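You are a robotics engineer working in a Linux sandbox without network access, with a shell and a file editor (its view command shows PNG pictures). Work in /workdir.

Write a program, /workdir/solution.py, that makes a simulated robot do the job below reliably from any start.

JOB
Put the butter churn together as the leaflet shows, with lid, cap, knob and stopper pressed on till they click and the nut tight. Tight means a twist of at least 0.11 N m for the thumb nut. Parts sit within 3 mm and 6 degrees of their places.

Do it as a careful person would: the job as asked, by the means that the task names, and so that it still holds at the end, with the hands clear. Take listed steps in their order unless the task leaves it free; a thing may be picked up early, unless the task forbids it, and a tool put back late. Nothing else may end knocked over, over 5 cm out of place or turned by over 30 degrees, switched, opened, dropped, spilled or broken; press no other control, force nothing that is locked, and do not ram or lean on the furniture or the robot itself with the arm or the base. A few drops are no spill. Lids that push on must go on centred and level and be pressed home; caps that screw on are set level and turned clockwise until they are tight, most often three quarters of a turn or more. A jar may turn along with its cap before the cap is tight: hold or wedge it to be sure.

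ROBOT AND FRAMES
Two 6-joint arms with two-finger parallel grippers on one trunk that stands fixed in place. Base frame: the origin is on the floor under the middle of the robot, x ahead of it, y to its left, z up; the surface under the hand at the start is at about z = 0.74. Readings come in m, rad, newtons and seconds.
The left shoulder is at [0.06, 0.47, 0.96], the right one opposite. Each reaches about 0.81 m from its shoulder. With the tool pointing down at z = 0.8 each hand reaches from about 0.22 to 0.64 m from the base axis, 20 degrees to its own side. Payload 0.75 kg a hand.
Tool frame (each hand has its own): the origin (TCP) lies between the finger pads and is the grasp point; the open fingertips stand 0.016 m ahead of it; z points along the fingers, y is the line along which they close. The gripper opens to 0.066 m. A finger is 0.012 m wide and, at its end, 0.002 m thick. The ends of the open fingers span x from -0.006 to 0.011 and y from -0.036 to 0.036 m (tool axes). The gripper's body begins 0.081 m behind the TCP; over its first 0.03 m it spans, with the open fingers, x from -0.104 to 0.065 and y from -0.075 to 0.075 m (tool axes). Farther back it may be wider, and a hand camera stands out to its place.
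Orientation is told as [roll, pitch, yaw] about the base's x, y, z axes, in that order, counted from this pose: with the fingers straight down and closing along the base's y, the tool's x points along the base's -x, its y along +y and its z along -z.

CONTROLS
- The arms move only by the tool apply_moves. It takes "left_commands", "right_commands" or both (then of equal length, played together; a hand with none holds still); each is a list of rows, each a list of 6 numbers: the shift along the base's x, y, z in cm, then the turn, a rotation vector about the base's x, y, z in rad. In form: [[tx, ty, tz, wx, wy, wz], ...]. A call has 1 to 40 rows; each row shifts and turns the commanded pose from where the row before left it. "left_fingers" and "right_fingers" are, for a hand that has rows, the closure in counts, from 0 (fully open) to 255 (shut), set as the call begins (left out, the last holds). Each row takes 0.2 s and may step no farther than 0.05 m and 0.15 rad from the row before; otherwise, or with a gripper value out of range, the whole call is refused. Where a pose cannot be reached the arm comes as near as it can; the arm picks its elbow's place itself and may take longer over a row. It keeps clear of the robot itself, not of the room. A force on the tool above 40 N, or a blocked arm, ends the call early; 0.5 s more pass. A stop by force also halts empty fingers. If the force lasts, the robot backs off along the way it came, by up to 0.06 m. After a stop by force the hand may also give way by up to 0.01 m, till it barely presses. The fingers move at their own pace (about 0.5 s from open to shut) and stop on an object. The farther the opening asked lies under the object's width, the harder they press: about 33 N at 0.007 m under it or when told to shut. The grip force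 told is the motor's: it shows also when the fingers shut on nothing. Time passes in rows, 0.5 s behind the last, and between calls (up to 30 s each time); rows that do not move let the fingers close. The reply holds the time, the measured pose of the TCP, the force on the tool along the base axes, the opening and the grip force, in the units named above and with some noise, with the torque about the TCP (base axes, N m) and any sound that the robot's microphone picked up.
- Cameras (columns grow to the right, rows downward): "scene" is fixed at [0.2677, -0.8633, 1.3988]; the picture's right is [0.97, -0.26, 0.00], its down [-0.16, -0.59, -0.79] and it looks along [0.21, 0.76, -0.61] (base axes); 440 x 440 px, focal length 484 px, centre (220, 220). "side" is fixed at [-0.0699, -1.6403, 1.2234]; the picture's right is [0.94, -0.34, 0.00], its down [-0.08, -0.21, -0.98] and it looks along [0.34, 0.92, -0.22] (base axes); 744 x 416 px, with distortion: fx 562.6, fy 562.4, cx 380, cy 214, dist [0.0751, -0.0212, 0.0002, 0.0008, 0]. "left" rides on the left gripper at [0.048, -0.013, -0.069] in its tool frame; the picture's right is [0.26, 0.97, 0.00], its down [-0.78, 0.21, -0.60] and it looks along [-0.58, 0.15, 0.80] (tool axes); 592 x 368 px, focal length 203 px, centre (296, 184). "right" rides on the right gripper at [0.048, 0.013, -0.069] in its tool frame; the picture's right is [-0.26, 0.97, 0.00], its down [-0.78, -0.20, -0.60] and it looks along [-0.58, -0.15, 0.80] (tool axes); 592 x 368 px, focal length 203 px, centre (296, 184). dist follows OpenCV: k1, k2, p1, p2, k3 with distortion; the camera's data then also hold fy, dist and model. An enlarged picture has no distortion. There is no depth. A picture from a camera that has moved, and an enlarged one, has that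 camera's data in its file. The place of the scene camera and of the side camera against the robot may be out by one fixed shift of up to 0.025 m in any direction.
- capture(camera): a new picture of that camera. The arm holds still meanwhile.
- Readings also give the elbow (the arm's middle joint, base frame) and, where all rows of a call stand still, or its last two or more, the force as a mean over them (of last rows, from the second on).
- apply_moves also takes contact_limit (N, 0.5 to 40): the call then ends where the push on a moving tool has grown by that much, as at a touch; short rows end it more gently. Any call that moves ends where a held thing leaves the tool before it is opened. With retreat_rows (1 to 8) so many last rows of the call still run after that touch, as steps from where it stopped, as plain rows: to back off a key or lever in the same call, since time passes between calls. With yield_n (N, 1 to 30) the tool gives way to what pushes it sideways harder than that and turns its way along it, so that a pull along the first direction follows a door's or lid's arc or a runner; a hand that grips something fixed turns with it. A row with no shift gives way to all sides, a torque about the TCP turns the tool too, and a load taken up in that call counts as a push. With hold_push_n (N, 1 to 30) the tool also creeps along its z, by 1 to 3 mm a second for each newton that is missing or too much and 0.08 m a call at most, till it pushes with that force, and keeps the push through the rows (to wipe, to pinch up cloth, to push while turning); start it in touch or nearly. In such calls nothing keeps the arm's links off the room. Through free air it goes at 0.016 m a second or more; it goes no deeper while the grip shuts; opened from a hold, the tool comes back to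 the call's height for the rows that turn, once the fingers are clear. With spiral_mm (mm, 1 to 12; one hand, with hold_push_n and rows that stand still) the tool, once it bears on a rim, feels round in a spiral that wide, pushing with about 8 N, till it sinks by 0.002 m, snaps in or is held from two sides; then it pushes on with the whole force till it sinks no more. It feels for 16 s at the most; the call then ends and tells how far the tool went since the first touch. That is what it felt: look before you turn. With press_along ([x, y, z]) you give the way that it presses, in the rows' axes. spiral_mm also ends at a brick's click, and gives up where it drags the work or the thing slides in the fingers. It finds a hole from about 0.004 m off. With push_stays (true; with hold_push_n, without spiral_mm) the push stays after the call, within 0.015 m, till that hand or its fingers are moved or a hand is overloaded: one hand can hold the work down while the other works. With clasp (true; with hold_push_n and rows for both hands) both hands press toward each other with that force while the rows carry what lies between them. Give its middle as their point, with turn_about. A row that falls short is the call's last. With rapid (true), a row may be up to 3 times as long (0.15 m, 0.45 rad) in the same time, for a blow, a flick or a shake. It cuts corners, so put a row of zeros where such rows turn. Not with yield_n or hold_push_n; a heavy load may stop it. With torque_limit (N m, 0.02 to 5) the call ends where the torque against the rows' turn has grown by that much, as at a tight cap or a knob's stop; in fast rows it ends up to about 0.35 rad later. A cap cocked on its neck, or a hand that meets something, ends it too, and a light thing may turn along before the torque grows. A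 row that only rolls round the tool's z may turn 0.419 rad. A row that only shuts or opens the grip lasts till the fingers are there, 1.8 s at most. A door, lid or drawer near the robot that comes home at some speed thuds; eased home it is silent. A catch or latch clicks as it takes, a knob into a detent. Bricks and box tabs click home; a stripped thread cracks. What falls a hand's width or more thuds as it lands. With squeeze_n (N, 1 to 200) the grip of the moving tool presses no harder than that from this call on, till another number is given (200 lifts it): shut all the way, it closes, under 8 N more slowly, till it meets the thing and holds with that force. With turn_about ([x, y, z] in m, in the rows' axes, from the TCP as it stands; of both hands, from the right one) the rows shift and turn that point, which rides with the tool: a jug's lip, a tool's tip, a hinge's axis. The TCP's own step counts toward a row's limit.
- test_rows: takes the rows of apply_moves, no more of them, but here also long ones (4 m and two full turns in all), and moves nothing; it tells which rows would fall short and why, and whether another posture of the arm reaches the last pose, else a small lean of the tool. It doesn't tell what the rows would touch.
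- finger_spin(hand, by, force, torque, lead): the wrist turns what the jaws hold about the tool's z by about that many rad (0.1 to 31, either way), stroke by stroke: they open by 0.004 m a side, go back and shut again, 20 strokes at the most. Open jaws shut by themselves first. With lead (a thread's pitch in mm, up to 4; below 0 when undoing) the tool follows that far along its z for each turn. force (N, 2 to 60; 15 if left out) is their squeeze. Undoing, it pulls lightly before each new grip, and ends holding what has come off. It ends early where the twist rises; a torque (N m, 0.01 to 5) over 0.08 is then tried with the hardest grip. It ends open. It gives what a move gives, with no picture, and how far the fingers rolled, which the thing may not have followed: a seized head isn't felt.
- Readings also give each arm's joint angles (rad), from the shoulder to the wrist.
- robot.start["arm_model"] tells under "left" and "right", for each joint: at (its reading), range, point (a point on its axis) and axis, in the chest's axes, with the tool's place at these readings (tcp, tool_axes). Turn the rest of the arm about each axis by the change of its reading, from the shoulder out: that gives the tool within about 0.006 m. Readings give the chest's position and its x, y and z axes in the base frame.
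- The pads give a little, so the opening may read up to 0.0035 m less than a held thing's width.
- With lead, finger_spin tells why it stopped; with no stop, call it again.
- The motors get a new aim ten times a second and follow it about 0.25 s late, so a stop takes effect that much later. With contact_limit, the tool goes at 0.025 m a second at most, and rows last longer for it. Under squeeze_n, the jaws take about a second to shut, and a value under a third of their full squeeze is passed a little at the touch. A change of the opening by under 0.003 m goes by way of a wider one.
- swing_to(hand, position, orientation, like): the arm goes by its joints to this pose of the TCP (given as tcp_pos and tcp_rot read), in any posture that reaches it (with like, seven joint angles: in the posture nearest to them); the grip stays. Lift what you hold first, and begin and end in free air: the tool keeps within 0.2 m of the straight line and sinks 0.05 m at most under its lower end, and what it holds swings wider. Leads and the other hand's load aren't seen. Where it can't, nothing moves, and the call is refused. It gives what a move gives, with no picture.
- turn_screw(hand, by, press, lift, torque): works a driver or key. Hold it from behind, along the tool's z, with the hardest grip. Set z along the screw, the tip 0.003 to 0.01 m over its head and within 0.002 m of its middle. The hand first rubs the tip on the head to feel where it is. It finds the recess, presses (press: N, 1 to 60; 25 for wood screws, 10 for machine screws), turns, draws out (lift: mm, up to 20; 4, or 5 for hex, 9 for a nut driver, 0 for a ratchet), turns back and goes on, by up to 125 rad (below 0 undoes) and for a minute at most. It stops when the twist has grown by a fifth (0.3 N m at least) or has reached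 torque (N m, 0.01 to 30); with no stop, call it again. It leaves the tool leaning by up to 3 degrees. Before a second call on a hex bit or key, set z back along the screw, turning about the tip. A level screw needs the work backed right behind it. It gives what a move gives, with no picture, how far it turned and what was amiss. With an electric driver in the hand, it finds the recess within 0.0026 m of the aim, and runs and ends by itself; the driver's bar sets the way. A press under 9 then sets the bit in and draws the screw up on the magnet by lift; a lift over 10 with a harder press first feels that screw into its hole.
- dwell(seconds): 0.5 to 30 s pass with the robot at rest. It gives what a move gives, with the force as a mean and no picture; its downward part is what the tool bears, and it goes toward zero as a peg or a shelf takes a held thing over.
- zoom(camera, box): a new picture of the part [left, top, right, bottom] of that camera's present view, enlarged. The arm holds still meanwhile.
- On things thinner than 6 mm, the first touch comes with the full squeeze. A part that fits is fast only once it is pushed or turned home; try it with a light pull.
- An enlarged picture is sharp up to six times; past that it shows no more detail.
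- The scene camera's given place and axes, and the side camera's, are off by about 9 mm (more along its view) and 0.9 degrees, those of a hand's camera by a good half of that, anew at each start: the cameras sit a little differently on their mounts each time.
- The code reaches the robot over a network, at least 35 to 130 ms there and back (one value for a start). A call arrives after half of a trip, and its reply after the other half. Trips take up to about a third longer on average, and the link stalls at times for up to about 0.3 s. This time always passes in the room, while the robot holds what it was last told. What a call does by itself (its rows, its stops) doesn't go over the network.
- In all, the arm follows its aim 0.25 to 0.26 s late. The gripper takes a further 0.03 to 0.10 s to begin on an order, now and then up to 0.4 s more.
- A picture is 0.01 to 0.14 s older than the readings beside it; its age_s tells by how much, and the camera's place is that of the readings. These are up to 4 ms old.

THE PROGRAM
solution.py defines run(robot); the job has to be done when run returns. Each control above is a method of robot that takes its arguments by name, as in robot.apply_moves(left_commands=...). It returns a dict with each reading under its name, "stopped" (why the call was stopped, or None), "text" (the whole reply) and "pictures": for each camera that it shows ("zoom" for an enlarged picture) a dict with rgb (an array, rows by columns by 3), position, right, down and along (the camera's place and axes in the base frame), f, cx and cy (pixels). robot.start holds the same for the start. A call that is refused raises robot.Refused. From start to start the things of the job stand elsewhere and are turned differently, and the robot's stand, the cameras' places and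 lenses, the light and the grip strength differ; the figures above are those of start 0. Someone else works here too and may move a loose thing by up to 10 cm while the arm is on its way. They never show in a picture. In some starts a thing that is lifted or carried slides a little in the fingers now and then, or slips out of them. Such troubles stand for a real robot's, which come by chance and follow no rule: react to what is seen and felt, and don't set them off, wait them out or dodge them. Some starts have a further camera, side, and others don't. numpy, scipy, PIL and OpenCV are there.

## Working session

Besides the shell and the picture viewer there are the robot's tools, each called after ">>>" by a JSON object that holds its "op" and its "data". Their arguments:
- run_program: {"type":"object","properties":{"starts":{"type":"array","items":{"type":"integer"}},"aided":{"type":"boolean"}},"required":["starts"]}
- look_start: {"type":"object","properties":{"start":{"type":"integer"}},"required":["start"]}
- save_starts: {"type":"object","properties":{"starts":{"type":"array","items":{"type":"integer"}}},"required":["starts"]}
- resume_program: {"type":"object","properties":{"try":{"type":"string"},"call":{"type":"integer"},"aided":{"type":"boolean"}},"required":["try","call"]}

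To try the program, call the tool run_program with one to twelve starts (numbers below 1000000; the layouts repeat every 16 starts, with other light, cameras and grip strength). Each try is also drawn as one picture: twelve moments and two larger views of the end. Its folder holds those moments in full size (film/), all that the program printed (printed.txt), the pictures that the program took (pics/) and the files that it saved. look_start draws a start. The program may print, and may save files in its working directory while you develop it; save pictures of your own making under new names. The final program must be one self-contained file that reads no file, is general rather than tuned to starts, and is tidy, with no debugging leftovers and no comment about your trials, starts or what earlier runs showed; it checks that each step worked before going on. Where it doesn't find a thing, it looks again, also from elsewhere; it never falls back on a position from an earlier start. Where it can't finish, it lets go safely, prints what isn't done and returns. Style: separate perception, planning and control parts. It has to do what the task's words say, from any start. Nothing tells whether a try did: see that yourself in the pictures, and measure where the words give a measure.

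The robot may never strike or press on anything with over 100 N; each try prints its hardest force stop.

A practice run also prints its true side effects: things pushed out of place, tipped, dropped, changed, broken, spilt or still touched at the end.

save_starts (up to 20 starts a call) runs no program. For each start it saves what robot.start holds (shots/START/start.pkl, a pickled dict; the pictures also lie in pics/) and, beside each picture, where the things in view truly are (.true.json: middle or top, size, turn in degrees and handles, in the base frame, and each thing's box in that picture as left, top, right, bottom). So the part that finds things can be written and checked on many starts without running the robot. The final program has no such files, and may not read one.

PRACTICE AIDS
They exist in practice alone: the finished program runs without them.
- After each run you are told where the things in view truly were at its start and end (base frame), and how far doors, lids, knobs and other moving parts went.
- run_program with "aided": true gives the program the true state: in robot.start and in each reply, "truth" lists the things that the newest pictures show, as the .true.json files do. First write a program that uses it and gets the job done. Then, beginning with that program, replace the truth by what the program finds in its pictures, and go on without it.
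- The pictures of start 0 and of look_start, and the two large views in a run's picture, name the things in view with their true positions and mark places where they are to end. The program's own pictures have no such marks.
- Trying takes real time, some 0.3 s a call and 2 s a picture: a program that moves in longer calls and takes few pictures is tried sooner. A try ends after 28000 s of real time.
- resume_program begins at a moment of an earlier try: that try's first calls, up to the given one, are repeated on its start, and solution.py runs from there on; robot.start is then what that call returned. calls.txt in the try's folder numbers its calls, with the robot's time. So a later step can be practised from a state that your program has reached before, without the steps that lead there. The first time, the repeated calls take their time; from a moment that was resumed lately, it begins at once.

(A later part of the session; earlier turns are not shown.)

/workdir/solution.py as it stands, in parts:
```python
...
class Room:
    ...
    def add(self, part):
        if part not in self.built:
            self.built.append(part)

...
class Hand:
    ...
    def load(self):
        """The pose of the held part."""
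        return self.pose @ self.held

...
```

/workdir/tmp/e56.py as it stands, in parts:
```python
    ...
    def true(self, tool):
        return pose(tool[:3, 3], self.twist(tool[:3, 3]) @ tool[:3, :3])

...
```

View /workdir/runs/061_start179/film.png

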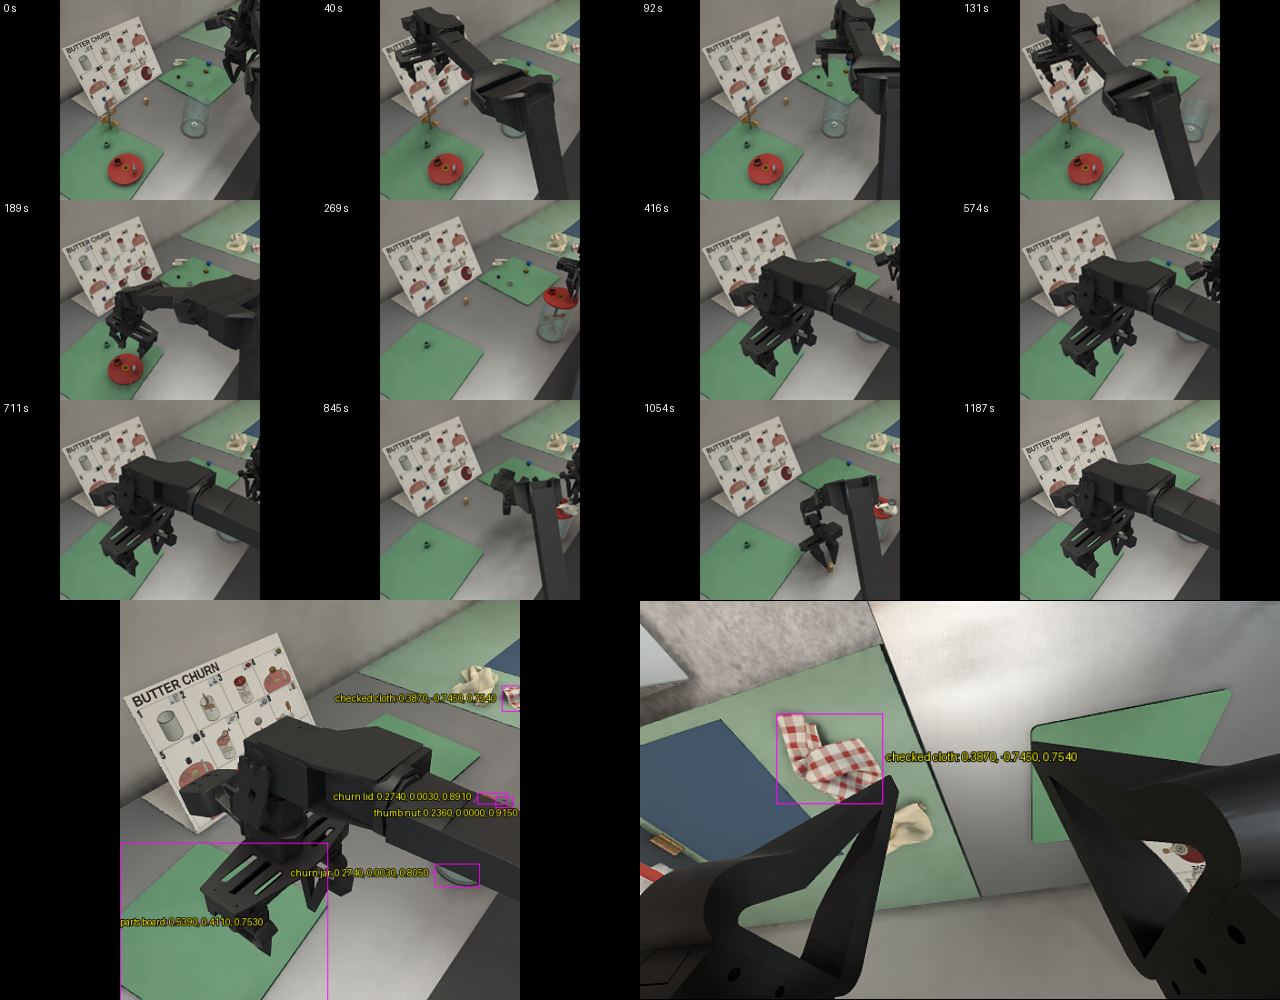

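View /workdir/runs/061_start180/film.png

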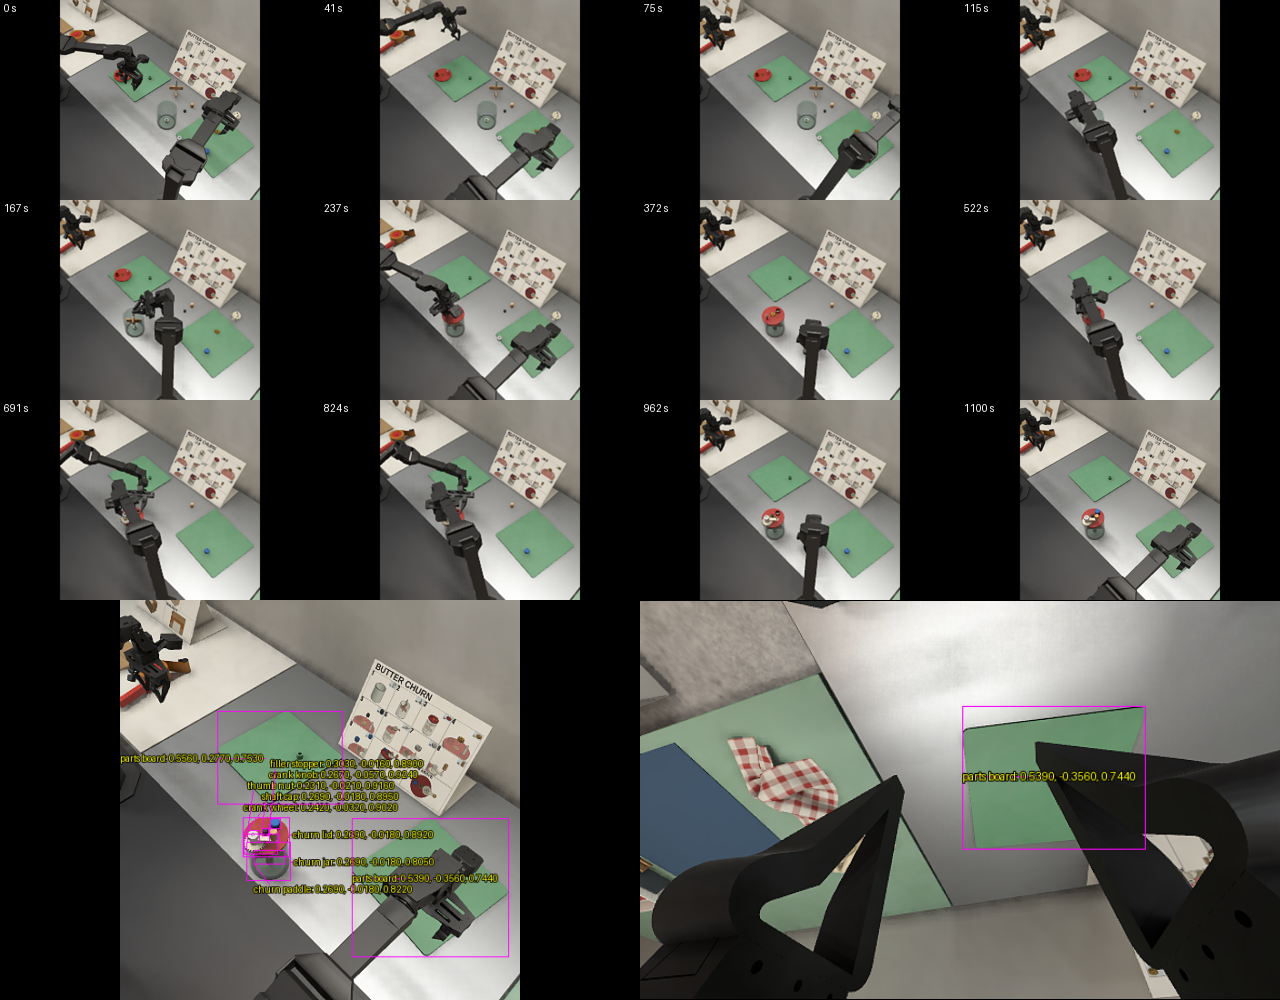

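View /workdir/runs/061_start175/film.png

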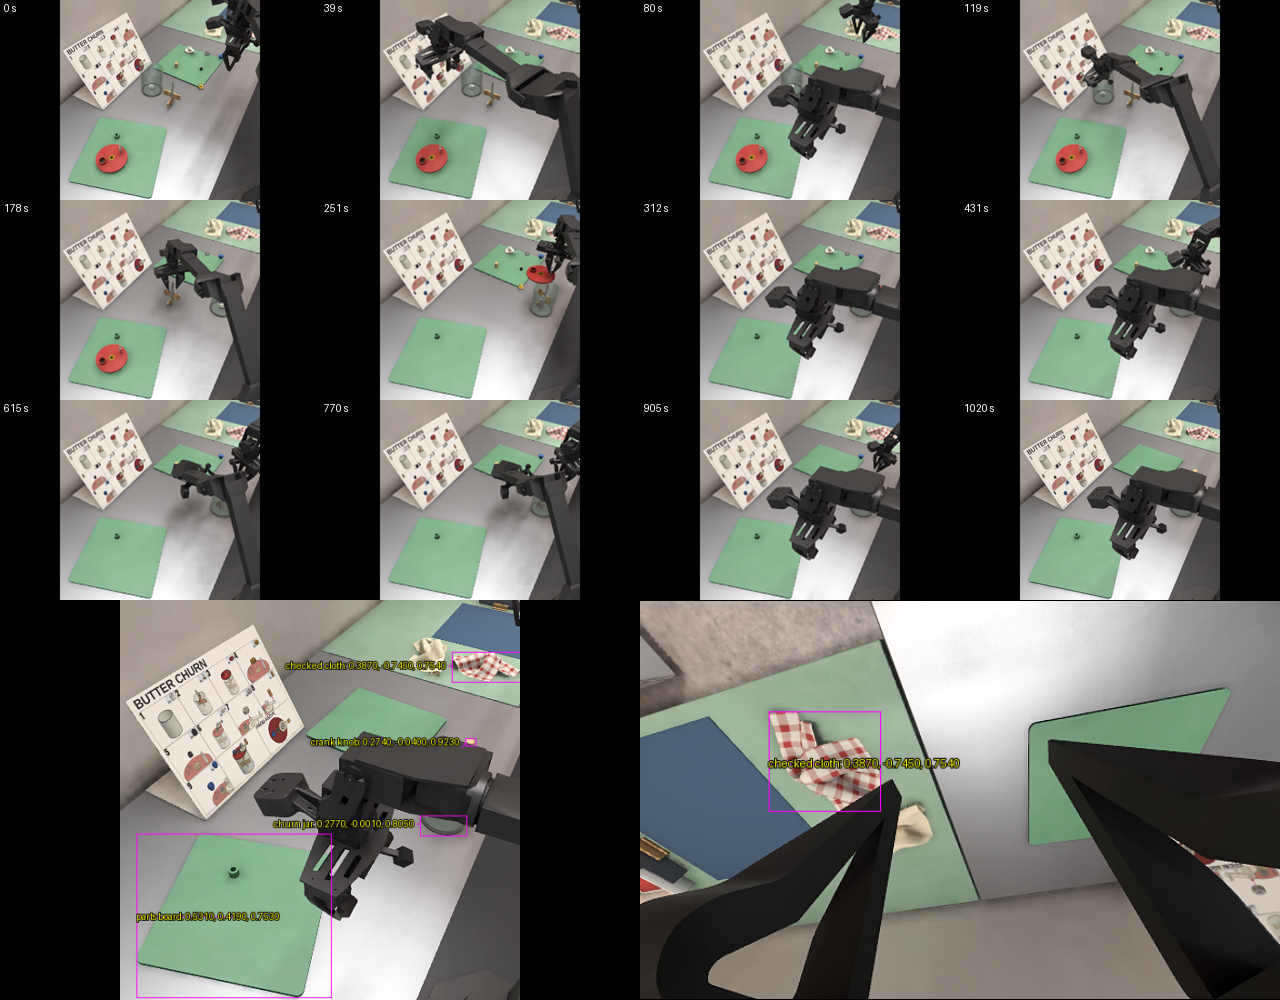

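```bash
cd /workdir && python3 - <<'E'
import json,glob,os
for s in sorted(os.listdir('shots'),key=lambda x:int(x) if x.isdigit() else -1):
    if s.isdigit() and int(s)%16==175%16:
        seen=set()
        for f in sorted(glob.glob(f'shots/{s}/pics/*.true.json')):
            d=json.load(open(f))
            items = d if isinstance(d,list) else d.get('things',d)
            for it in items:
                if 'board' in it['name']: seen.add((tuple(it['centre']),it['yaw']))
        print(s,seen)
E
for d in runs/061_start*; do cmp -s $d/solution.py solution.py && echo -n "same " || echo -n "DIFF "; done; echo; grep -h twist runs/061_start*/printed.txt | awk '{print $7}' | sort -n | tr '\n' ' '
```

```text
15 {((0.554, -0.24, 0.744), -94.0)}
175 {((0.554, -0.24, 0.744), -94.0)}
same same same same same same same same same same same same 
0.26 0.26 0.27 0.27 0.28 0.28 0.29 0.30 0.30 0.32 0.42 0.57 
```

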